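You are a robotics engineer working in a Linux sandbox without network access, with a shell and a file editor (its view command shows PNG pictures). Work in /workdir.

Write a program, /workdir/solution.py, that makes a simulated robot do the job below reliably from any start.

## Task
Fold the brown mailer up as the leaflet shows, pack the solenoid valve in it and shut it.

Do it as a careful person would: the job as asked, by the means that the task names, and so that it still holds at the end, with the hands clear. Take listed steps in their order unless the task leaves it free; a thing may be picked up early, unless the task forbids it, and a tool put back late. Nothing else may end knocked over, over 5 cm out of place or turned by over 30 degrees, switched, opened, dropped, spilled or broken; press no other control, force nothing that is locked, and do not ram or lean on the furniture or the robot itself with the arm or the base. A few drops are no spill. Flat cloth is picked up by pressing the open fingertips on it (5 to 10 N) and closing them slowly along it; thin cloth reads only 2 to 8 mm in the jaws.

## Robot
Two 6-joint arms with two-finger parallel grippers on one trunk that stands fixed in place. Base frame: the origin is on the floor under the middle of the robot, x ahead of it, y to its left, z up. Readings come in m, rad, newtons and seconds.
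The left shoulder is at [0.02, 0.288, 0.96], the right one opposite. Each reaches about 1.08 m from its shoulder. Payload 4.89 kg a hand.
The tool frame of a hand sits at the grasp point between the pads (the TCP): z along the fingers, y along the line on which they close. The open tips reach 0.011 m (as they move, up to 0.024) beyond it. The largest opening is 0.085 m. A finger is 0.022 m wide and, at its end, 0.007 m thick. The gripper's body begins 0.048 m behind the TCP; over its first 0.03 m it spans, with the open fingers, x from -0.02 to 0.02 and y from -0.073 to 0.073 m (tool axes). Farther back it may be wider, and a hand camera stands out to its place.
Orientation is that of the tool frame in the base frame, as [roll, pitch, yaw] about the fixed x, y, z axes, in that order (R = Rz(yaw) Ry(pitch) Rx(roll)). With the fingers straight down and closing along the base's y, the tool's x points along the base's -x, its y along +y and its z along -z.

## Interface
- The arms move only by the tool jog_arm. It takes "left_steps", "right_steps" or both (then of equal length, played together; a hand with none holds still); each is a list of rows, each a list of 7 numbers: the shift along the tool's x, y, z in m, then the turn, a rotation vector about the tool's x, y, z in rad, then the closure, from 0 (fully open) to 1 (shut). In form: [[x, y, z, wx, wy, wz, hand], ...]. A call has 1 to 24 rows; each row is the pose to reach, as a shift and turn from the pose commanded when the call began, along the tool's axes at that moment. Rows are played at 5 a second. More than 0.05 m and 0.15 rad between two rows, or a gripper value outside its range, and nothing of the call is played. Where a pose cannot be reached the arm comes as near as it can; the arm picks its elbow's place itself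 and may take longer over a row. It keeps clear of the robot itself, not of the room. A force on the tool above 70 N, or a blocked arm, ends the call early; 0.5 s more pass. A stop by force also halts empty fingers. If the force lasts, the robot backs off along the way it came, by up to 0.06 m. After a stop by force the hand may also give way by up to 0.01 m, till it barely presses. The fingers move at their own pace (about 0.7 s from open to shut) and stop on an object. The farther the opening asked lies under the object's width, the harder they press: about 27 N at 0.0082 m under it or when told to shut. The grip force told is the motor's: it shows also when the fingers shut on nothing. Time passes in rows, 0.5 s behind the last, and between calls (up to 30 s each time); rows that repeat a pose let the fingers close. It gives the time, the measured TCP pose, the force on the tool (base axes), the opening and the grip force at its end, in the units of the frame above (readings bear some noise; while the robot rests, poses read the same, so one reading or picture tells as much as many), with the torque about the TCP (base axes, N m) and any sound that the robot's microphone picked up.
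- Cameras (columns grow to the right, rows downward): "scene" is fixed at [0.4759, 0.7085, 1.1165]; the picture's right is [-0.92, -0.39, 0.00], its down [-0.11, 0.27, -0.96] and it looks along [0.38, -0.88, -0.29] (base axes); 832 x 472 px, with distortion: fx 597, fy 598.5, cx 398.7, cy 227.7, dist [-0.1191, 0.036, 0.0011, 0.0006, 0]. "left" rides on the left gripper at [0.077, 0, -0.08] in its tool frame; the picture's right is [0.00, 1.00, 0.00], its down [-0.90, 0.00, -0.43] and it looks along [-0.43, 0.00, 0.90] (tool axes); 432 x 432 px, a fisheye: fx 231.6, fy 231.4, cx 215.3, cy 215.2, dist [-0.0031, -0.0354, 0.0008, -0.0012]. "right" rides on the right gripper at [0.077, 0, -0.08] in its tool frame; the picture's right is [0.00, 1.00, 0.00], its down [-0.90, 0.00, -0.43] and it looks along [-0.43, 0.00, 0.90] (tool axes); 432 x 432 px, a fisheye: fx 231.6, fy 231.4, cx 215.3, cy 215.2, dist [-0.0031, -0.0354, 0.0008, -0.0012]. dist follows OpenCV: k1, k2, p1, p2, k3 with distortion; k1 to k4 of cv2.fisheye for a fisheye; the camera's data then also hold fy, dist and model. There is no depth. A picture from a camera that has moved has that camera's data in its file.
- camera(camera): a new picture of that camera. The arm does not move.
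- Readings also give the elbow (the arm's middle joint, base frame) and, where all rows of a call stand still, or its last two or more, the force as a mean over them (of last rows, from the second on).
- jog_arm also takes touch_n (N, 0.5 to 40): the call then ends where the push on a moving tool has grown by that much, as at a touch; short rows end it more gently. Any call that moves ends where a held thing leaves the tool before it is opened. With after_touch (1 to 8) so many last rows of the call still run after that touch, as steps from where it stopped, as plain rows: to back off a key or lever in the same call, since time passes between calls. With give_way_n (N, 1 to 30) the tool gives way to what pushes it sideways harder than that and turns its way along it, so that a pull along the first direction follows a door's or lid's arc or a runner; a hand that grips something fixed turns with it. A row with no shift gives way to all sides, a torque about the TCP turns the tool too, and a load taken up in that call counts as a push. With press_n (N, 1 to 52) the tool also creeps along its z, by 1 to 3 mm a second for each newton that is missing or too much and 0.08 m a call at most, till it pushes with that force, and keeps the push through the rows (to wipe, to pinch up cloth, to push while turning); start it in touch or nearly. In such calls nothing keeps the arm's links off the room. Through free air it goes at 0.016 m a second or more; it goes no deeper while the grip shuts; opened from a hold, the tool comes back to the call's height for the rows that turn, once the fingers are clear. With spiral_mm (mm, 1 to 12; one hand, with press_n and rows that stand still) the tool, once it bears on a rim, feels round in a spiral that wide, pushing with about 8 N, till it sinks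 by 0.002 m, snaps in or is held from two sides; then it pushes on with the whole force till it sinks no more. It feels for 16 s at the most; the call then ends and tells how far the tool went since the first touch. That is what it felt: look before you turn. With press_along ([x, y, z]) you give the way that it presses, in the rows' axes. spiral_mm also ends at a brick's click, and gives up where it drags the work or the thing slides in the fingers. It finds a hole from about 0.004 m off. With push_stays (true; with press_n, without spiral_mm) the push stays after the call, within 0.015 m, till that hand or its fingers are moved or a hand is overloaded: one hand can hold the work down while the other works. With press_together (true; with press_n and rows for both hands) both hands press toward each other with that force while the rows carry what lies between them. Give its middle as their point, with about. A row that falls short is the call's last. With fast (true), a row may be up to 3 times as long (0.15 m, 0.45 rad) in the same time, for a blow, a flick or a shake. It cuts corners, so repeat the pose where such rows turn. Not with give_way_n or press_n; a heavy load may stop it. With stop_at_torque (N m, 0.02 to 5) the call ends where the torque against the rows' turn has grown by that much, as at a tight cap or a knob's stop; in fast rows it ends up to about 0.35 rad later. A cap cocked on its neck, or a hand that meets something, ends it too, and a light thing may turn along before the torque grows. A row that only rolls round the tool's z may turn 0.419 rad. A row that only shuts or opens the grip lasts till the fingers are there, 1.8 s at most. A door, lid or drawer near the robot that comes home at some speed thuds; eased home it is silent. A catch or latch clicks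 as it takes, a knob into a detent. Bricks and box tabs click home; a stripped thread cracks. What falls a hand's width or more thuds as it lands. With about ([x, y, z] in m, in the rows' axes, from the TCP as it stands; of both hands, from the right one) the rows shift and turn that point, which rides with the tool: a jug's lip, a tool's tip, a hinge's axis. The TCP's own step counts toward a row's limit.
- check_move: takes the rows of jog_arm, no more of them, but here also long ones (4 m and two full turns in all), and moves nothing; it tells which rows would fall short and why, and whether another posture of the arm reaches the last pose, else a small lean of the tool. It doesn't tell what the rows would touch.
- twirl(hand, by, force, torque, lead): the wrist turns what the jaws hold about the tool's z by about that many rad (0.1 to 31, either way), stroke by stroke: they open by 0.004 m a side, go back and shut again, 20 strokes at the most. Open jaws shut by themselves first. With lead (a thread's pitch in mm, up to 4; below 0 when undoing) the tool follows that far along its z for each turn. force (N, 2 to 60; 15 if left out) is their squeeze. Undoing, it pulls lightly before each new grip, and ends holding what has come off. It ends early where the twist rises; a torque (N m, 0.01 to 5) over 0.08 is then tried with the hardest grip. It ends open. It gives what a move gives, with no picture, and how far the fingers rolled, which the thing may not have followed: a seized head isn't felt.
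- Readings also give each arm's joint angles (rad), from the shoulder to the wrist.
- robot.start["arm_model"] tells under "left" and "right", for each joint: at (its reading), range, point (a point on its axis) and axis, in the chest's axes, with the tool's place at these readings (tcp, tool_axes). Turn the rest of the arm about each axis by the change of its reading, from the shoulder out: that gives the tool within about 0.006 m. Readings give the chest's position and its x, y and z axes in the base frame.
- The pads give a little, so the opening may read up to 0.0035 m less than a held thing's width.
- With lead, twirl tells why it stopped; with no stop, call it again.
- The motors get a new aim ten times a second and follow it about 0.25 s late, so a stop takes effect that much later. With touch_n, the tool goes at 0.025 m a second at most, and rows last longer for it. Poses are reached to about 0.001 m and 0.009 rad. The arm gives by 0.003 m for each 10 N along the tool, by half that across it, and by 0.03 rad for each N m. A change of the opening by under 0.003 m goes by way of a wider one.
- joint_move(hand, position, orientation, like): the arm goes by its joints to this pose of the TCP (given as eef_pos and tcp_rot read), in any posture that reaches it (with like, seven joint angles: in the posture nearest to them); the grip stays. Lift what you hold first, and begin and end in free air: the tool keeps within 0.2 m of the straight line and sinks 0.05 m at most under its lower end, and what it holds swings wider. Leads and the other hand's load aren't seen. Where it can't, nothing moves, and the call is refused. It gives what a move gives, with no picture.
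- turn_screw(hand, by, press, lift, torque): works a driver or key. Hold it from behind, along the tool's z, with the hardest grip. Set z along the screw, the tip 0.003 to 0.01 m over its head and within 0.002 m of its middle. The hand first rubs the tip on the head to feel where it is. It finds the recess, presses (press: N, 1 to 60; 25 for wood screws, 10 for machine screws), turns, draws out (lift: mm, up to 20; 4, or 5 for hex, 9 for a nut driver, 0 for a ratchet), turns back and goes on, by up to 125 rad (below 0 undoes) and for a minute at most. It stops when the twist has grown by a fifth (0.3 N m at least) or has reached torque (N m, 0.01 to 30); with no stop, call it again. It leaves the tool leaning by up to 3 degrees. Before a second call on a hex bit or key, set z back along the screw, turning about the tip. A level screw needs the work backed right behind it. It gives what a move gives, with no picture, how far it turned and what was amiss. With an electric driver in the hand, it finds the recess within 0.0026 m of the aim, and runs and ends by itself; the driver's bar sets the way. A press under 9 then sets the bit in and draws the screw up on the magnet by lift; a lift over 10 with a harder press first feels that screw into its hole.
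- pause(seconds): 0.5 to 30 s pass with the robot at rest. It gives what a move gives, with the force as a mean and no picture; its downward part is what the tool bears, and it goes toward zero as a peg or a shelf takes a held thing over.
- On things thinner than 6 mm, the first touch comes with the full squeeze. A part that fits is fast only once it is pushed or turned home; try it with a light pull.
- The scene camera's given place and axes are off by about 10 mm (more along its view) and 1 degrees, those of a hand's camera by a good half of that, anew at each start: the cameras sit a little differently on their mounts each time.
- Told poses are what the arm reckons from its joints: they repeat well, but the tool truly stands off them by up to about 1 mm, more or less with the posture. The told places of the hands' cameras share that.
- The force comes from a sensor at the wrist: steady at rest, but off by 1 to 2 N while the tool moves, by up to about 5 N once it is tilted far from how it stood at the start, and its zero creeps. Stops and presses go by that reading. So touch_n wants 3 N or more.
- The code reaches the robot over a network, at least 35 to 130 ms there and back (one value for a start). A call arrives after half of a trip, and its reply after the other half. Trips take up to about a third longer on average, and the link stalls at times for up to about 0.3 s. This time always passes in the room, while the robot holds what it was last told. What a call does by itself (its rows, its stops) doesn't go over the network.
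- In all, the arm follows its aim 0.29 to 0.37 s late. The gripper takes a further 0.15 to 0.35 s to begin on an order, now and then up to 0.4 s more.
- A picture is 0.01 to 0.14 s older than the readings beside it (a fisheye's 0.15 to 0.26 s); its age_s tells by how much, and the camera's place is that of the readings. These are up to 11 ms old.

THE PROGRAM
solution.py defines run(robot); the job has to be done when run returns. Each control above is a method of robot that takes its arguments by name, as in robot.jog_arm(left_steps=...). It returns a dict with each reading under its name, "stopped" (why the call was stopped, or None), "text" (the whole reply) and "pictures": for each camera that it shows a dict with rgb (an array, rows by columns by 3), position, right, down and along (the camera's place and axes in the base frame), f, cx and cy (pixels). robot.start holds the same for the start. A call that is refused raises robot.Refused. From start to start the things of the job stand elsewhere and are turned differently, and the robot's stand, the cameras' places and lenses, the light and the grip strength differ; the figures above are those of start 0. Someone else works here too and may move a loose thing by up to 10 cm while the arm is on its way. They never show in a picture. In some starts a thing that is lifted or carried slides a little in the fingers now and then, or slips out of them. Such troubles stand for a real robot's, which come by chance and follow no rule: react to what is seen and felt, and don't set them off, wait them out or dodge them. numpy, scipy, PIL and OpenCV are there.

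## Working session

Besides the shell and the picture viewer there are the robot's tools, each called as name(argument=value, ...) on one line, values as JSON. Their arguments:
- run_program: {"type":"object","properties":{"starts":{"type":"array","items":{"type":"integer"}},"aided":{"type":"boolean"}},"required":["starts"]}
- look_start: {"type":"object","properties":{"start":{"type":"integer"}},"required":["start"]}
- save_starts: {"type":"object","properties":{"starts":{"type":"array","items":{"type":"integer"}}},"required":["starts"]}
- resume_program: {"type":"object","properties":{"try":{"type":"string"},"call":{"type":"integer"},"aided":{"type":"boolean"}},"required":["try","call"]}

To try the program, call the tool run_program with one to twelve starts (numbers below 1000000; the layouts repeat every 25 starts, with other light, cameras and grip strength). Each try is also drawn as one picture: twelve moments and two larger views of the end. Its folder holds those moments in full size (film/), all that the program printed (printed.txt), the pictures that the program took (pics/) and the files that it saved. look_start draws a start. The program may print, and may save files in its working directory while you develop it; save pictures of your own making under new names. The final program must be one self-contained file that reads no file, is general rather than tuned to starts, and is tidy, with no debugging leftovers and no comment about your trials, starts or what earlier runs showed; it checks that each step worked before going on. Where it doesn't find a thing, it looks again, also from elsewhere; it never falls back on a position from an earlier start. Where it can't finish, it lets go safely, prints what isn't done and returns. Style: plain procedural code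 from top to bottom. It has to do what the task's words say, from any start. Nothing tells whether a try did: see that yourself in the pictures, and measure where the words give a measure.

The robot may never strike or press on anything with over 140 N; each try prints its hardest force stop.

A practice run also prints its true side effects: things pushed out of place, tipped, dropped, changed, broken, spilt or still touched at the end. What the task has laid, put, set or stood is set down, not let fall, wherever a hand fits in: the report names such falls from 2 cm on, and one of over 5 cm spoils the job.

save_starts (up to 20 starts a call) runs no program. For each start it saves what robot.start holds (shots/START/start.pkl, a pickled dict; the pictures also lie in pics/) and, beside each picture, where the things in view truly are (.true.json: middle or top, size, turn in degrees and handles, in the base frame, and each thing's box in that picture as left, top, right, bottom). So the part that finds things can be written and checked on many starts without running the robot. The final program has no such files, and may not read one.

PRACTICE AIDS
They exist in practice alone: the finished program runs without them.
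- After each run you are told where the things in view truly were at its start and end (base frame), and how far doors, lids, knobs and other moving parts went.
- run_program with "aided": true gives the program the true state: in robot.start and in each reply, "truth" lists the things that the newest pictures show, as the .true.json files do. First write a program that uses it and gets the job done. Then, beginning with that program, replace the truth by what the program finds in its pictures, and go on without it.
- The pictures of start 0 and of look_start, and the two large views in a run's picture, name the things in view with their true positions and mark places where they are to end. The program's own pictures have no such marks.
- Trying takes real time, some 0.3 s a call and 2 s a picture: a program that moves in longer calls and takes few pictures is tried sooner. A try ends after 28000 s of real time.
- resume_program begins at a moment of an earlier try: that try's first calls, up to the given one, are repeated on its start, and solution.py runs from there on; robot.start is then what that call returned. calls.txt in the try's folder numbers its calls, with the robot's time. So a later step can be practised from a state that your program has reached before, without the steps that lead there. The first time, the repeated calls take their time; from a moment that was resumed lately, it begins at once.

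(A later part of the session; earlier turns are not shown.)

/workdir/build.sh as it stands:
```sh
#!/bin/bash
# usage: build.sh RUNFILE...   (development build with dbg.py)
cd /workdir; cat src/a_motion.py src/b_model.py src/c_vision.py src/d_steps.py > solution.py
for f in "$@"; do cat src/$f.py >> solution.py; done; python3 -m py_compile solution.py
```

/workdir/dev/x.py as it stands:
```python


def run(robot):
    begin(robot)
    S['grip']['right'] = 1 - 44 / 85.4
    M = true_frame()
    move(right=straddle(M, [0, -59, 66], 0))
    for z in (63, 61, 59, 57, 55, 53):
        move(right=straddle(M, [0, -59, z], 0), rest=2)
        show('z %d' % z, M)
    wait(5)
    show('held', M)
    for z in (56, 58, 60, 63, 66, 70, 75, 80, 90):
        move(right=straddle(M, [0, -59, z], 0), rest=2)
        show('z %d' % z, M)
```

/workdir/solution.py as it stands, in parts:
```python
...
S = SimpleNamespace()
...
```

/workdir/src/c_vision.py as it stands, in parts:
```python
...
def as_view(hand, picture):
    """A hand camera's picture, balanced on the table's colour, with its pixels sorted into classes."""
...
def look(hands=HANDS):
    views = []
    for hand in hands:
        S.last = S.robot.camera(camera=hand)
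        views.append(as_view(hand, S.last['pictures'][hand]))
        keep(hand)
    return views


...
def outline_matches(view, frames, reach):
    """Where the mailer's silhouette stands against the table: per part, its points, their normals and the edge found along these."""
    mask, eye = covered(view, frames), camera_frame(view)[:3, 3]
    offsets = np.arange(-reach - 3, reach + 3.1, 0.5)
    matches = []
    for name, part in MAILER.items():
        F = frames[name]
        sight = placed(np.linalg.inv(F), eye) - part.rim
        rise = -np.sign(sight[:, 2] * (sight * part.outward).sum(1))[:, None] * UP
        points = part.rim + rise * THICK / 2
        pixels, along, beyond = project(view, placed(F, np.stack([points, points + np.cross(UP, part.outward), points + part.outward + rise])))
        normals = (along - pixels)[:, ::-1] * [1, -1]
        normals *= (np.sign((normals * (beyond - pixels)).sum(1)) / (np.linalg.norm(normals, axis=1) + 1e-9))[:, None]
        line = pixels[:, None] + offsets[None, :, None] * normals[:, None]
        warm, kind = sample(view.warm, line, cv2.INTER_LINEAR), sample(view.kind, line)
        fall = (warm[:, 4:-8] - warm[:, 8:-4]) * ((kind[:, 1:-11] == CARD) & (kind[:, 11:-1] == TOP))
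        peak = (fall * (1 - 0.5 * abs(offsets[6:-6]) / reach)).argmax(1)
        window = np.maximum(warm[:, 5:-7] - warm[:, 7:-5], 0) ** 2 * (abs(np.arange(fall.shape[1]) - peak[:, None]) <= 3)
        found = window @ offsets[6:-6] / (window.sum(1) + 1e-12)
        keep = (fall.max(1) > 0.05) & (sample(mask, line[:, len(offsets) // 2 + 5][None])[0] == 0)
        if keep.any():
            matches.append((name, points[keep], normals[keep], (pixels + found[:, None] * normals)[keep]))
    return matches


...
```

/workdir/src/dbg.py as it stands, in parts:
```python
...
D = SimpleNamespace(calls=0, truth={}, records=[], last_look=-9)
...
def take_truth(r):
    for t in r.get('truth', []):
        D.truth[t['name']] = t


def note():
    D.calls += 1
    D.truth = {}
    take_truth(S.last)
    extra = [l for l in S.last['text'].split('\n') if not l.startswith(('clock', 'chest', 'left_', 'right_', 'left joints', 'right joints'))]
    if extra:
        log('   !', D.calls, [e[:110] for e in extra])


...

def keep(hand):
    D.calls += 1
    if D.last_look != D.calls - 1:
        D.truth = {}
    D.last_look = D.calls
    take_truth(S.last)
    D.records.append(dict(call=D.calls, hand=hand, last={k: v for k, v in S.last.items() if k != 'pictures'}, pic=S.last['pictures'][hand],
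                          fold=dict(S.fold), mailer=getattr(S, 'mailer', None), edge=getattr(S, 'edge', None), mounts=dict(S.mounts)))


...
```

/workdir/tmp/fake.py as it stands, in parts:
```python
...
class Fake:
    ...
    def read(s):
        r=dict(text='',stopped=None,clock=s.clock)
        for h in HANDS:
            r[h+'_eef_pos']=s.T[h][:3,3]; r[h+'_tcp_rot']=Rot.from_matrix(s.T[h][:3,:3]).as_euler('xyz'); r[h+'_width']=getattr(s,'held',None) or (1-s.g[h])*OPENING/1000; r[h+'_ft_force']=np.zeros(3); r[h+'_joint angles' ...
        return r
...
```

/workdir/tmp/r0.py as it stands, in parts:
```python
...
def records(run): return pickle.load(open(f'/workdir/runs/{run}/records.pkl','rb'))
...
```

```bash
cd /workdir && cat src/e_run.py
```

```text
# ---------------------------------------------------------------- finding things

def overview(x, y, height, turn=0, apart=140, tilt=0):
    """Pictures from both hands, held over a place on the table."""
    F = lying(min(x, 0.76), np.clip(y, -0.12, 0.12), -90)
    move(**{hand: tool(F, [SIGN[hand] * apart, 0, height], lean(turn - 90, tilt)) for hand in HANDS}, rest=1)
    return look()


def find_mailer(views):
    """Searches the whole table, from other places too if need be."""
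    for x, y in ((0.72, 0), (0.68, -0.12), (0.68, 0.12), (None, None)):
        score, M = search_mailer(views, S.fold)
        M, _, counts = fit(views, M, S.fold, {})
        log('search %.2f' % score, counts)
        if score > 0.7 and sum(counts) > 80:
            return M
        if x is not None:
            views = overview(x, y, 290)
    raise Failed('the mailer is not to be seen')


def take_bearings():
    """Finds the blank and the table's edge; the blank's outline also tells how the cameras sit on the hands."""
    views = [as_view(hand, S.last['pictures'][hand]) for hand in HANDS]
    for _ in range(3):
        M = find_mailer(views)
        x, y, _ = to_base(M, MIDDLE)
        S.views = overview(x, y, 70, 0, 110, 20) + overview(x, y, 170, -75) + overview(x, y, 170, 75) + overview(x, y, 270)
        S.mailer, _, counts = fit(S.views, M, {}, {}, calibrate=True)
        S.edge, views = table_edge(S.views), S.views[-2:]
        compare('bearings', counts, S.edge)
        if min(counts) > 70 and S.edge is not None:
            return
    raise Failed('the blank and the edge of the table could not be measured')


def seek_valve(views):
    """The valve's frame; where the pictures do not show it, the right hand looks along the table."""
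    for x, y in ((0.74, -0.36), (0.88, -0.36), (0.74, -0.52), (0.74, -0.18), (None, None)):
        V = find_valve(views)
        if V is not None:
            return V
        if x is not None:
            move(right=tool(lying(x, y, -90), [0, 0, 260], lean(-90, 10), 62), rest=1)
            views = look(['right'])
    raise Failed('the valve is not to be seen')


def survey(expected):
    """Measures where the mailer lies and how far the parts in `expected` are folded."""
    for _ in range(3):
        move(**{hand: lookout(S.mailer, hand) for hand in HANDS}, rest=1)
        S.views = look()
        guess = {**S.fold, **expected}
        slack = {name: 8 if name in expected else 4 for name in guess}
        M, fold, counts = fit(S.views, S.mailer, guess, slack)
        for name in expected:
            scores = {angle: agreement(S.views, M, {**fold, name: angle}) for angle in range(0, 125, 5)}
            best = max(scores, key=scores.get)
            log('   scan', name, round(fold[name]), best, scores[best] - agreement(S.views, M, fold))
            if scores[best] > agreement(S.views, M, fold) + 250:
                M, fold, counts = fit(S.views, M, {**fold, name: best}, slack)
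        if sum(counts) > 80 and gap(M, S.mailer)[0] < 0.012:
            S.mailer, S.fold = M, fold
            compare('survey', counts, expected)
            return
        S.mailer = M if sum(counts) > 80 else find_mailer(S.views)
    raise Failed('the mailer could not be measured')


# ---------------------------------------------------------------- the job

AT_EDGE, CLEAR_OF_EDGE = 0.030, 0.065


def sweep(M, goal):
    """Points that the blank's rim passes on its way to the goal."""
    rim = np.vstack([part.rim for part in MAILER.values()])[::4] - MIDDLE
    start, end = (T @ frame(p=np.divide(MIDDLE, 1000)) for T in (M, goal))
    return np.vstack([to_base(between(start, end, t), rim) for t in np.linspace(0, 1, 20)])


def move_valve_aside():
    """Sets the valve down on a free spot if it lies in the blank's way."""
    swept = sweep(S.mailer, lying(S.edge + AT_EDGE, 0, -90))
    room = lambda point: np.linalg.norm(swept[:, :2] - point[:2], axis=1).min()
    patch = table_grid(span(0, 0.06, 0.015), span(0, 0.06, 0.015), 0)
    free = lambda point: np.any([seen_at(view, patch + [*point, 0]) == TOP for view in S.views], 0).all()
    spots = [np.array([x, y]) for x in S.edge + np.arange(0.10, 0.25, 0.03) for y in np.arange(-0.34, -0.62, -0.02)]
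    spots = [spot for spot in spots if room(spot) > 0.11 and free(spot)]
    views = S.views
    for _ in range(4):
        V = seek_valve(views)
        log('valve room %.3f' % room(V[:2, 3]), len(spots))
        if room(V[:2, 3]) > 0.075 or not spots:
            return
        G = lying(*min(spots, key=lambda spot: np.linalg.norm(spot - [S.edge + 0.14, -0.34])), -90)
        move(left=raised(lookout(lying(S.edge + 0.1, 0.1, -90), 'left'), 80))
        grip = pick_valve(V)
        if grip and put_valve(grip, G, [valve_hand(grip, G, 15)], 0):
            return
        views = look(['right'])
    raise Failed('the valve could not be moved out of the way')


def bring_blank_to_edge():
    goal = lying(S.edge + AT_EDGE, 0, -90)
    for _ in range(16):
        views = overview(*to_base(S.mailer, MIDDLE)[:2], 200)
        S.mailer = M = find_mailer(views)
        compare('slide')
        if abs(M[0, 3] - goal[0, 3]) < 0.003 and abs(M[1, 3]) < 0.015 and abs(wrap(yaw_of(M) + 90)) < 1.6:
            return
        shift, turn = next_stroke(M, goal)
        stroke(M, shift, turn)
        S.mailer = frame(p=shift) @ M
    raise Failed('the blank does not slide to the edge')


def shift_mailer(from_edge):
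    """Keeps the middle of the base at that distance from the table's edge."""
    if max(S.fold.values(), default=0) < 15 and abs(wrap(yaw_of(S.mailer) + 90)) > 5:
        bring_blank_to_edge()
    for _ in range(5):
        x, y = S.edge + from_edge - S.mailer[0, 3], -S.mailer[1, 3]
        if abs(x) < 0.008 and abs(y) < 0.04:
            return
        shift = np.array([x, y * (abs(y) > 0.02), 0])
        drag(S.mailer, shift)
        S.mailer = frame(p=shift) @ S.mailer
        survey({})
    raise Failed('the mailer does not slide into place')


def withdraw():
    """Sets down what is carried, opens the fingers a little and lifts both hands clear."""
    for hand in HANDS:
        resync(hand)
    if S.carrying:
        move(right=raised(S.aim['right'], -tip_height('right')), touch_n=4, carrying=True)
        S.carrying = False
    move(**{hand: opened(S.aim[hand], min(opening(hand) + 20, OPENING)) for hand in HANDS}, rest=4)
    move(**{hand: drawn(S.aim[hand], 50) for hand in HANDS}, rest=2)
    for hand in HANDS:
        resync(hand)
    move(**{hand: raised(S.aim[hand], max(0, 230 - tip_height(hand))) for hand in HANDS})


def fold_step(action, hands, from_edge, expected, short):
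    """Repeats an action until it tells of no fault and the folds are seen within `short` degrees of the expected ones."""
    for _ in range(3):
        shift_mailer(from_edge)
        try:
            sound = action(S.mailer, *hands) is not False
        except Failed:
            withdraw()
            sound = False
        survey(expected)
        if sound and all(S.fold[name] > angle - short for name, angle in expected.items()):
            return
    raise Failed('it did not stay folded: ' + ', '.join(expected))


def valve_is_inside():
    """Looks into the box for the valve's grey coil."""
    move(right=tool(S.mailer, [0, 15, 130], lean(-90, 22), 62), rest=1)
    inside = to_base(S.mailer, np.moveaxis(np.mgrid[-80:81:2, -46:47:2, 28:29], 0, -1)[:, :, 0])
    area = 4 * (seen_at(look(['right'])[0], inside) == GREY).sum()
    log('coil area', area)
    return area > 400


def pack_valve():
    for _ in range(5):
        shift_mailer(CLEAR_OF_EDGE)
        grip = pick_valve(seek_valve(S.views))
        if grip:
            G = S.mailer @ frame(p=[0, -grip.middle[1] / 1000, 0])
            way = [valve_hand(grip, G @ frame(p=[x, 0, 0]), z) for x, z in ((0.19, 15), (0.15, 72), (0, 72))]
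            put_valve(grip, G, way, THICK)
        packed = valve_is_inside()
        survey({})
        if packed:
            return
    raise Failed('the valve did not get into the box')


def run(robot):
    S.robot, S.last, S.clicks, S.carrying, S.fold = robot, robot.start, 0, False, {}
    S.aim = {hand: (measured(hand), 1 - opening(hand) / OPENING) for hand in HANDS}
    S.mounts = {hand: np.zeros(6) for hand in HANDS}
    to_do = ['folding the mailer up', 'packing the valve', 'shutting the lid']
    try:
        take_bearings()
        move_valve_aside()
        bring_blank_to_edge()
        fold_step(fold_back_wall, [], AT_EDGE, {'back wall': 75}, 13)
        fold_step(fold_front_wall, [], AT_EDGE, {'front wall': 76}, 13)
        for hand in HANDS:
            fold_step(fold_ears, [hand], AT_EDGE, {hand + ' front ear': 89, hand + ' back ear': 89}, 18)
        for hand in HANDS:
            fold_step(raise_side, [hand], AT_EDGE, {hand + ' outer wall': 46}, 10)
        for hand in HANDS:
            fold_step(roll_side, [hand], AT_EDGE, {hand + ' outer wall': 90, hand + ' wall top': 88, hand + ' inner wall': 91, 'front wall': 88, 'back wall': 88}, 20)
        to_do.pop(0)
        pack_valve()
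        to_do.pop(0)
        for hand in HANDS:
            fold_step(fold_wing, [hand], CLEAR_OF_EDGE, {hand + ' wing': 93}, 12)
        fold_step(crease_flap, [], CLEAR_OF_EDGE, {'lid': 24, 'tuck flap': 54}, 14)
        fold_step(shut_lid, [], CLEAR_OF_EDGE, {'lid': 91, 'tuck flap': 90}, 6)
        print('The mailer is folded, packed and shut.')
    except (Failed, robot.Refused) as trouble:
        print(f'Not done: {", ".join(to_do)} ({trouble}).')
        try:
            withdraw()
        except (Failed, robot.Refused) as trouble:
            print(f'The hands could not be lifted clear ({trouble}).')
```

```bash
cd /workdir && python3 - <<'E'
import re
p='src/c_vision.py'; s=open(p).read()
s=s.replace("""        S.last = S.robot.camera(camera=hand)
        views.append(as_view(hand, S.last['pictures'][hand]))
        keep(hand)
""","""        reply = S.robot.camera(camera=hand)
        views.append(as_view(hand, reply['pictures'][hand]))
        keep(hand, reply)
""")
s=s.replace("keep = (fall.max(1)","good = (fall.max(1)").replace("""        if keep.any():
            matches.append((name, points[keep], normals[keep], (pixels + found[:, None] * normals)[keep]))""","""        if good.any():
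            matches.append((name, points[good], normals[good], (pixels + found[:, None] * normals)[good]))""")
open(p,'w').write(s)
p='src/dbg.py'; s=open(p).read()
s=s.replace("def keep(hand):","def keep(hand, reply):").replace("""    take_truth(S.last)
    D.records.append(dict(call=D.calls, hand=hand, last={k: v for k, v in S.last.items() if k != 'pictures'}, pic=S.last['pictures'][hand],""","""    take_truth(reply)
    D.records.append(dict(call=D.calls, hand=hand, last={k: v for k, v in S.last.items() if k != 'pictures'}, truth=reply.get('truth'), pic=reply['pictures'][hand],""")
open(p,'w').write(s)
E
./build.sh e_run dbg; python3 -m pyflakes solution.py 2>&1 | head; cat tmp/fake.py; ls runs/035*/ ; cat src/x.py
```

```text
python3.13: No module named pyflakes
# kinematic stand-in: reach, joint limits, hand-hand and hand-table clearance
import pickle, numpy as np, cv2, sys
from scipy.spatial.transform import Rotation as Rot
for f in ('a_motion','b_model','c_vision','d_steps'): exec(open(f'/workdir/src/{f}.py').read())
_src=open('/workdir/dev/model.py').read()
_src=_src[_src.index("AM = "):_src.index("_PS={}")].replace("t=tip_reach(g)*1000","t=tip_reach(OPENING*(1-g))").replace("def mm(","def _mm(").replace("mm(T)@","_mm(T)@").replace("-mm(T)","-_mm(T)").replace("J=[0,1,3,4,5,6]","JJ=[0,1,3,4,5,6]").replace("(J)","(JJ)").replace("[J]","[JJ]")
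exec(_src)
_GS={}
def card_cloud(M,fold):
    out={}
    for n,F in part_frames(MAILER,M,fold).items():
        if n not in _GS: _GS[n]=np.vstack([face_points(MAILER[n],4),MAILER[n].rim])
        out[n]=placed(F,_GS[n])*1000
    return out
class Fake:
    def __init__(s,start=7):
        st=pickle.load(open(f'/workdir/shots/{start}/start.pkl','rb')); s.start=dict(st,text='',stopped=None)
        s.q={h:np.array(st[h+'_joint angles'])[JJ] for h in HANDS}
        s.T={h:frame(Rot.from_euler('xyz',st[h+'_tcp_rot']).as_matrix(),st[h+'_eef_pos']) for h in HANDS}; s.g={h:0 for h in HANDS}
        s.label='';s.n=0;s.clock=0;s.edge=0.6;s.card=None;s.verbose=False;s.bad=0
    def read(s):
        r=dict(text='',stopped=None,clock=s.clock)
        for h in HANDS:
            r[h+'_eef_pos']=s.T[h][:3,3]; r[h+'_tcp_rot']=Rot.from_matrix(s.T[h][:3,:3]).as_euler('xyz'); r[h+'_width']=getattr(s,'held',None) or (1-s.g[h])*OPENING/1000; r[h+'_ft_force']=np.zeros(3); r[h+'_joint angles']=s.q[h]
        return r
    def pause(s,seconds): s.clock+=seconds; return s.read()
    def jog_arm(s,**kw):
        s.n+=1; steps={h:kw[h+'_steps'] for h in HANDS if h+'_steps' in kw}; T0=dict(s.T); msgs={}
        n=len(next(iter(steps.values()))); s.clock+=0.2*n+0.7
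        def say(k,v,t):
            if k not in msgs or v<msgs[k][0]: msgs[k]=v,t
        for i in range(n):
            for h,rows in steps.items():
                r=rows[i]; T=T0[h]@frame(Rot.from_rotvec(r[3:6]).as_matrix(),r[:3]); d=gap(T,s.T[h])
                if d[0]>0.05 or d[1]>0.15: say(h+'step',0,f'{h[0]} STEP {d}')
                s.T[h]=T; s.g[h]=r[6]; q,e=ik(h,T,s.q[h]); s.q[h]=q
                if e>1e-3: say(h+'reach',-e,f'{h[0]} UNREACH {e*1000:.0f} row{i} q{np.round(q,1)}')
                elif q[2]<0.3 or abs(np.sin(q[4]))<0.3 or abs(q[5])>2.9 or q[3]<-1 or q[3]>4.6: say(h+'lim',0,f'{h[0]} limit row{i} q{np.round(q,2)}')
            if i%2 and i<n-1: continue
            A={h:arm(h,s.T[h],round(s.g[h],2),s.q[h]) for h in HANDS}
            X={h:{n_:samples(p,6) for n_,p in A[h].items()} for h in HANDS}
            for h in steps:
                d,nm=min((sdf(box((s.edge*1000,1400),(-900,900),(710,740)),x).min(),n_) for n_,x in X[h].items() if not n_.startswith(('pad','back')))
                if d<6: say(h+'table',d,f'{h[0]}:{nm}-table {d:.0f} row{i}')
                if s.card is not None:
                    for pn,C in s.card.items():
                        d,nm=min((sdf(p,C).min()-1.5,n_) for n_,p in A[h].items() if n_=='pad+' or np.linalg.norm(p[1][:3,3]-C.mean(0))<np.linalg.norm(p[2])+130)
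                        if d<s.near: say(h+pn,d,f'{h[0]}:{nm}~{pn} {d:.0f} r{i}')
            d,a,b=min((sdf(pb,X['left'][a]).min(),a,b) for a,pa in A['left'].items() for b,pb in A['right'].items() if a==b=='cyl' or np.linalg.norm(pa[1][:3,3]-pb[1][:3,3])<np.linalg.norm(pa[2])+np.linalg.norm(pb[2])+40)
            if d<25: say('hands',d,f'HANDS {d:.0f} ({a},{b}) row{i}')
        if msgs:
            s.bad+=1
            import traceback
            where=[f'{f.name}:{f.lineno}' for f in traceback.extract_stack() if f.name not in('<module>','move','jog_arm')]
            print(s.label,s.n,' '.join(where),' | '.join(t for _,t in msgs.values()))
        return s.read()
def note(): pass
def show(*a): pass
def log(*a): pass
def begin(start=7,edge=0.6):
    S.robot=Fake(start); S.robot.edge=S.edge=edge; S.last=S.robot.read(); S.clicks=0; S.robot.near=3
    S.aim={h:(measured(h),0) for h in HANDS}; return S.robot
runs/035_start15/:
calls.txt
film
film.png
log.txt
pics
printed.txt
records.pkl
solution.py

runs/035_start5/:
calls.txt
film
film.png
log.txt
pics
printed.txt
records.pkl
solution.py


def begin(robot):
    S.robot, S.last, S.clicks = robot, robot.start, 0
    S.aim = {h: (measured(h), 1 - opening(h) / OPENING) for h in HANDS}
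    S.mounts = {h: np.zeros(6) for h in HANDS}
    scene()
    return true_frame()


def scene():
    D.truth = {}
    take_truth(S.robot.camera(camera='scene'))
    D.calls += 1


def overview(x, y, height, turn=0, apart=140, tilt=0):
    F = lying(min(x, 0.76), np.clip(y, -0.1, 0.1), -90)
    move(**{h: tool(F, [SIGN[h] * apart, 0, height], lean(-90 + turn, tilt)) for h in HANDS}, rest=1)


def run(robot):
    begin(robot)
    M = lying(0.58, 0, -90)
    move(**{h: lookout(M, h) for h in HANDS}, rest=2)
    def ok(pose):
        t = robot.check_move(left_steps=[as_step('left', p) for p in (raised(pose, 100), pose)])['text']
        return 'every row' in t
    def least(make):
        lo, hi = 0.48, 0.62
        for _ in range(5):
            mid = (lo + hi) / 2
            lo, hi = (lo, mid) if ok(make(lying(mid + 0.03, 0, -90))) else (mid, hi)
        return round(hi, 3)
    for x in (-40, -65):
        for tilt in (42, 50):
            log('front', x, tilt, [(side, least(lambda M: tool(M, [x, -124, -22], lean(side, tilt)))) for side in (-90, -105, -120, -135)])
    for tilt in (48, 55):
        log('side', tilt, [(side, least(lambda M: tool(M, [-138, -75, -28], lean(side, tilt)))) for side in (-90, -105)])
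    log('seesaw', [(tilt, least(lambda M: touch(M, [0, -80, -13], UP, lean(-90, tilt)))) for tilt in (45, 52, 60)])
```

run_program(starts=[5], aided=true)

```text
start 5: the program ran to its end; ended at 301 s after 154 calls; force stops 1, the hardest at 70 N; side effects: none; picture: runs/036_start5/film.png
truly, at the start (base frame, m): brown mailer middle [0.745, 0.013, 0.741], turned -48.0 degrees; solenoid valve middle [0.851, -0.205, 0.753], turned -155.0 degrees; brown mailer inside top [0.748, 0.016, 0.743], turned -48.0 degrees; brown mailer left back ear middle [0.728, 0.151, 0.741], turned to 0.0 degrees (shut 90.0, open 0.0); brown mailer left lid wing middle [0.797, 0.197, 0.741], turned to 0.0 degrees (shut 90.0, open 0.0); brown mailer left inner wall middle [0.623, 0.149, 0.741], turned to 0.0 degrees (shut 90.0, open 0.0); brown mailer left wall top middle [0.643, 0.126, 0.741], turned to 0.0 degrees (shut 90.0, open 0.0); brown mailer left outer wall middle [0.664, 0.103, 0.741], turned to -0.0 degrees (shut 90.0, open 0.0); brown mailer right front ear middle [0.761, -0.125, 0.741], turned to -0.0 degrees (shut 90.0, open 0.0); brown mailer lid middle [0.865, 0.121, 0.741], turned to -0.0 degrees (shut 90.0, open 0.0); brown mailer front wall middle [0.684, -0.041, 0.741], turned to 0.0 degrees (shut 90.0, open 0.0); brown mailer back wall middle [0.805, 0.068, 0.741], turned to -0.0 degrees (shut 90.0, open 0.0); brown mailer left front ear middle [0.609, 0.044, 0.741], turned to -0.0 degrees (shut 90.0, open 0.0); brown mailer tuck flap middle [0.921, 0.172, 0.741], turned to -0.0 degrees (shut 90.0, open 0.0); brown mailer right outer wall middle [0.826, -0.077, 0.741], turned to -0.0 degrees (shut 90.0, open 0.0); brown mailer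 right wall top middle [0.846, -0.1, 0.741], turned to 0.0 degrees (shut 90.0, open 0.0)
truly, at the end (base frame, m): brown mailer middle [0.641, 0.004, 0.741], turned -89.0 degrees; solenoid valve middle [0.722, -0.341, 0.753], turned 90.0 degrees; brown mailer inside top [0.645, 0.004, 0.743], turned -89.0 degrees; brown mailer tuck flap middle [0.707, 0.005, 0.925], turned to 0.8 degrees (shut 90.0, open 0.0); brown mailer lid middle [0.702, 0.005, 0.849], turned to -0.1 degrees (shut 90.0, open 0.0); brown mailer left lid wing middle [0.7, 0.107, 0.85], turned to 1.2 degrees (shut 90.0, open 0.0); brown mailer right lid wing middle [0.705, -0.097, 0.85], turned to -0.9 degrees (shut 90.0, open 0.0); brown mailer left wall top middle [0.64, 0.094, 0.796], turned to 93.9 degrees (shut 90.0, open 0.0); brown mailer right wall top middle [0.643, -0.087, 0.797], turned to 89.4 degrees (shut 90.0, open 0.0); brown mailer front wall middle [0.587, 0.003, 0.769], turned to 89.3 degrees (shut 90.0, open 0.0); brown mailer back wall middle [0.697, 0.005, 0.769], turned to 86.4 degrees (shut 90.0, open 0.0); brown mailer left inner wall middle [0.64, 0.09, 0.769], turned to 85.3 degrees (shut 90.0, open 0.0); brown mailer right inner wall middle [0.643, -0.083, 0.77], turned to 89.9 degrees (shut 90.0, open 0.0); brown mailer left outer wall middle [0.64, 0.097, 0.769], turned to 89.5 degrees (shut 90.0, open 0.0); brown mailer right outer wall middle [0.643, -0.09, 0.769], turned to 89.5 degrees (shut 90.0, open 0.0); brown mailer left back ear middle [0.672, 0.094, 0.769], turned to 89.4 degrees (shut 90.0, open 0.0)
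truly, parts that move: brown mailer left back ear turns from 90 (shut) to 0 (open) degrees: 0 at the start, -1.2 to 153.5 on the way, 89.4 at the end; brown mailer left lid wing turns from 90 (shut) to 0 (open) degrees: 0 at the start, 0 to 1.4 on the way, 1.2 at the end; brown mailer left inner wall turns from 90 (shut) to 0 (open) degrees: 0 at the start, 0 to 110.7 on the way, 85.3 at the end; brown mailer left wall top turns from 90 (shut) to 0 (open) degrees: 0 at the start, 0 to 99 on the way, 93.9 at the end; brown mailer left outer wall turns from 90 (shut) to 0 (open) degrees: -0 at the start, -0 to 90.5 on the way, 89.5 at the end; brown mailer right front ear turns from 90 (shut) to 0 (open) degrees: -0 at the start, -0 to 156.7 on the way, 89.5 at the end; brown mailer lid turns from 90 (shut) to 0 (open) degrees: -0 at the start, -12.7 to 4.8 on the way, -0.1 at the end; brown mailer front wall turns from 90 (shut) to 0 (open) degrees: 0 at the start, -0.9 to 133.4 on the way, 89.3 at the end
Not done: packing the valve, shutting the lid (an arm was stopped: stopped in row 5 (right hand): the force on the tool passed its limit at 70 N (the readings are from after the stop); the commanded pose is now the measured one).
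```

```bash
cd /workdir && cat runs/036_start5/log.txt | cut -c1-260; tail -8 runs/036_start5/calls.txt | cut -c1-200
```

```text
search 1.44 [222, 35]
[12 14s] == bearings at 0.164,0.014,-48.0 err -0.6,0.2,0.0 [189, 194, 216, 224, 275, 198, 315, 332] 0.5805000000000002
valve score 0.86
valve room 0.034 40
valve score 0.60
[18 27s] gripped: box [0.744, 0.014, 0.741] y-48  | r 0,12,6.4 F0,0,0 w30
   ! 21 ['stopped in row 1 (right hand): the force on the tool changed by as much as was asked; the commanded pose now l']
[21 33s] set down: box [0.744, 0.014, 0.741] y-48  | r 1,1,21.8 F-0,2,1 w30
search 1.68 [290, 294]
[26 38s] == slide at 0.164,0.014,-48.0 err 0.1,0.7,0.1
[29 45s] dragged: box [0.62, -0.005, 0.741] y-87  | l -66,-6,5.9 F-2,8,20 w0 | r -34,-163,5.6 F5,6,20 w0
search 1.80 [195, 178]
[33 49s] == slide at 0.037,-0.006,-87.4 err -0.4,-0.3,0.4
[36 55s] dragged: box [0.612, -0.001, 0.741] y-90  | l -82,46,5.8 F3,6,18 w0 | r 77,33,5.0 F5,7,18 w0
search 1.82 [191, 174]
[40 59s] == slide at 0.030,0.000,-90.2 err -0.2,0.2,0.0
[42 65s] seesaw: box [0.608, 0.0, 0.749] y-91 t15  | l -110,228,15.9 F-1,1,0 w0 | r -1,-80,-3.1 F-0,0,2 w0
[44 68s] under: box [0.608, 0.0, 0.744] y-91 t5  | l -66,228,12.1 F-1,1,0 w0 | r -0,10,15.0 F0,0,3 w0
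[47 80s] back: box [0.608, 0.0, 0.741] y-91 B=135 | l -67,26,37.5 F0,7,2 w0 | r -1,10,11.4 F2,-1,25 w0
   scan back wall 76 75 53.0
[53 88s] == survey at 0.028,0.000,-90.5 err -0.2,0.1,0.3 B=76 [121, 133]
[57 102s] front: box [0.61, 0.0, 0.741] y-91 F=133 B=74 | l -40,-24,33.8 F-0,-3,4 w0 | r 33,19,4.2 F0,-4,30 w0
   scan front wall 77 120 54.5
[63 109s] == survey at 0.028,0.000,-91.1 err -0.4,-0.2,0.0 F=77 [118, 138]
[67 124s] ear: box [0.609, 0.0, 0.741] y-91 F=76 B=68 LBe=153 | l -63,37,22.9 F-0,0,0 w0 | r 33,6,4.2 F0,-5,26 w0
[70 135s] ear: box [0.61, 0.0, 0.741] y-91 F=70 B=68 LFe=156 LBe=89 | l -64,-35,23.3 F-0,1,1 w0 | r 33,6,4.2 F-2,-3,25 w0
   scan left front ear 89 30 0.0
   scan left back ear 95 100 5.0
[76 142s] == survey at 0.028,-0.000,-91.0 err 0.2,-0.1,0.1 LFe=89/90 LBe=95/89 [159, 123]
[80 156s] ear: box [0.609, 0.0, 0.741] y-91 F=73 B=68 LFe=90 LBe=89 RBe=154 | l -34,7,4.3 F-1,1,26 w0 | r 63,37,24.3 F-0,-0,1 w0
[83 169s] ear: box [0.609, 0.0, 0.741] y-91 F=73 B=67 LFe=89 RFe=157 LBe=89 RBe=90 | l -34,7,4.3 F-1,0,25 w0 | r 63,-35,24.3 F0,1,1 w0
   scan right front ear 89 25 0.0
   scan right back ear 93 100 2.0
[89 177s] == survey at 0.028,0.000,-90.3 err -0.3,-0.6,-0.2 RFe=89/91 RBe=93/90 [152, 143]
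[93 190s] side: box [0.61, 0.0, 0.741] y-92 F=75 B=67 LFe=89 RFe=90 LBe=89 RBe=90 Lo=86 | l -110,-36,47.5 F-1,1,-0 w0 | r 34,8,4.2 F-1,-0,25 w0
   scan left outer wall 46 45 -127.0
[99 197s] == survey at 0.028,-0.000,-92.1 err 0.3,-0.1,-0.0 LBe=97/89 Lo=46/46 [151, 164]
[103 209s] side: box [0.609, -0.001, 0.741] y-90 F=75 B=67 LFe=88 RFe=90 LBe=89 RBe=90 Lo=46 Ro=87 | l -32,6,4.5 F-0,1,25 w0 | r 110,-35,47.2 F1,0,1 w0
   scan right outer wall 47 50 -245.5
[109 216s] == survey at 0.028,-0.000,-89.5 err 0.2,0.1,0.2 LBe=98/89 Ro=47/47 [158, 154]
[115 229s] ears held: box [0.608, 0.0, 0.741] y-90 F=93 B=91 lid=-11 RFe=90 RBe=90 Ro=47 | r 90,2,37.4 F1,-1,15 w22
[120 239s] eased: box [0.608, -0.001, 0.742] y-90 B=87 LFe=90 RFe=90 LBe=90 RBe=90 Lo=90 Lt=24 Li=13 Ro=47 | l -94,0,75.1 F-3,1,0 w48 | r 90,1,39.2 F1,-0,4 w22
[121 242s] rolled: box [0.608, -0.003, 0.741] y-89 F=89 LFe=90 RFe=92 LBe=90 RBe=91 Lo=90 Lt=99 Li=34 Ro=46 | l -73,0,24.2 F0,-0,2 w48 | r 90,1,39.9 F1,0,5 w22
[122 246s] squeezed: box [0.609, -0.002, 0.741] y-90 F=89 LFe=90 RFe=90 LBe=90 RBe=91 Lo=90 Lt=69 Li=111 Ro=46 | l -88,0,23.9 F-1,-0,2 w9 | r 90,1,40.4 F1,0,6 w21
[124 250s] released: box [0.609, -0.002, 0.741] y-90 B=86 LFe=90 RFe=90 LBe=90 RBe=91 Lo=90 Lt=77 Li=102 Ro=46 | l -83,0,93.2 F-0,0,-0 w0 | r 90,1,40.4 F1,-0,6 w22
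   ! 126 ['heard: click, click']
[126 252s] roof: box [0.609, -0.002, 0.741] y-90 B=86 LFe=90 RFe=90 LBe=89 RBe=91 Lo=90 Lt=93 Li=88 Ro=46 | l -82,0,57.1 F1,-3,15 w0 | r 90,1,40.4 F0,0,5 w21
   scan left outer wall 90 95 16.0
   scan left wall top 78 70 0.0
   scan left inner wall 94 0 0.0
   scan front wall 86 90 7.5
   scan back wall 86 85 24.0
[132 260s] == survey at 0.029,-0.001,-89.0 err -0.6,-0.2,0.2 B=86 F=86 LFe=83/90 LBe=98/89 RBe=96/90 Lo=90/90 Lt=78/93 Li=94/86 [143, 170]
[136 271s] eased: box [0.61, 0.003, 0.742] y-90 F=89 LFe=90 RFe=90 LBe=89 RBe=90 Lo=90 Lt=95 Li=85 Ro=90 Rt=18 Ri=13 | l -83,1,53.9 F1,-2,24 w0 | r 94,1,75.4 F3,1,2 w47
[137 274s] rolled: box [0.61, 0.003, 0.741] y-90 F=89 LFe=90 RFe=90 LBe=89 RBe=90 Lo=90 Lt=95 Li=85 Ro=90 Rt=99 Ri=35 | l -82,2,53.9 F1,-3,25 w0 | r 73,0,24.4 F-0,1,3 w48
[138 277s] squeezed: box [0.611, 0.001, 0.741] y-90 F=89 LFe=90 RFe=90 LBe=89 RBe=90 Lo=90 Lt=95 Li=85 Ro=90 Rt=71 Ri=109 | l -81,2,54.0 F4,-2,25 w0 | r 88,0,24.8 F-3,1,4 w10
[140 281s] released: box [0.611, 0.001, 0.744] y-90 t1 F=89 LFe=90 RFe=90 LBe=89 RBe=90 Lo=90 Lt=95 Li=85 Ro=90 Rt=78 Ri=101 | l -82,2,53.7 F1,-2,26 w0 | r 83,0,93.5 F0,0,-0 w0
   ! 142 ['heard: click, click']
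[142 284s] roof: box [0.611, 0.001, 0.741] y-90 F=89 LFe=90 RFe=90 LBe=89 RBe=90 Lo=90 Lt=95 Li=85 Ro=90 Rt=90 Ri=90 | l -81,2,54.0 F4,0,25 w0 | r 83,0,58.2 F1,-3,15 w0
   scan right outer wall 89 95 9.0
   scan right wall top 89 70 1.0
   scan right inner wall 91 0 0.0
   scan front wall 88 90 -0.5
   scan back wall 86 85 13.0
[148 289s] == survey at 0.028,0.005,-89.3 err -0.6,-1.3,0.0 B=86 F=88 LFe=83/90 LBe=98/89 RBe=96/89 Ro=89/90 Lt=75/95 Li=95/85 Rt=89/89 Ri=91/90 [157, 167]
   ! 151 ['stops so far: 1, the hardest at 70 N', 'stopped in row 5 (right hand): the force on the tool passed its limit at 70 N (the readings are from after the']
   ! 152 ['stops so far: 1, the hardest at 70 N']
   ! 153 ['stops so far: 1, the hardest at 70 N']
   ! 154 ['stops so far: 1, the hardest at 70 N']
147 289.3 s camera
148 289.4 s camera
149 292.8 s jog_arm
150 294.5 s jog_arm
151 296.1 s jog_arm
152 298.2 s jog_arm
153 299.6 s jog_arm
154 301.3 s jog_arm
```

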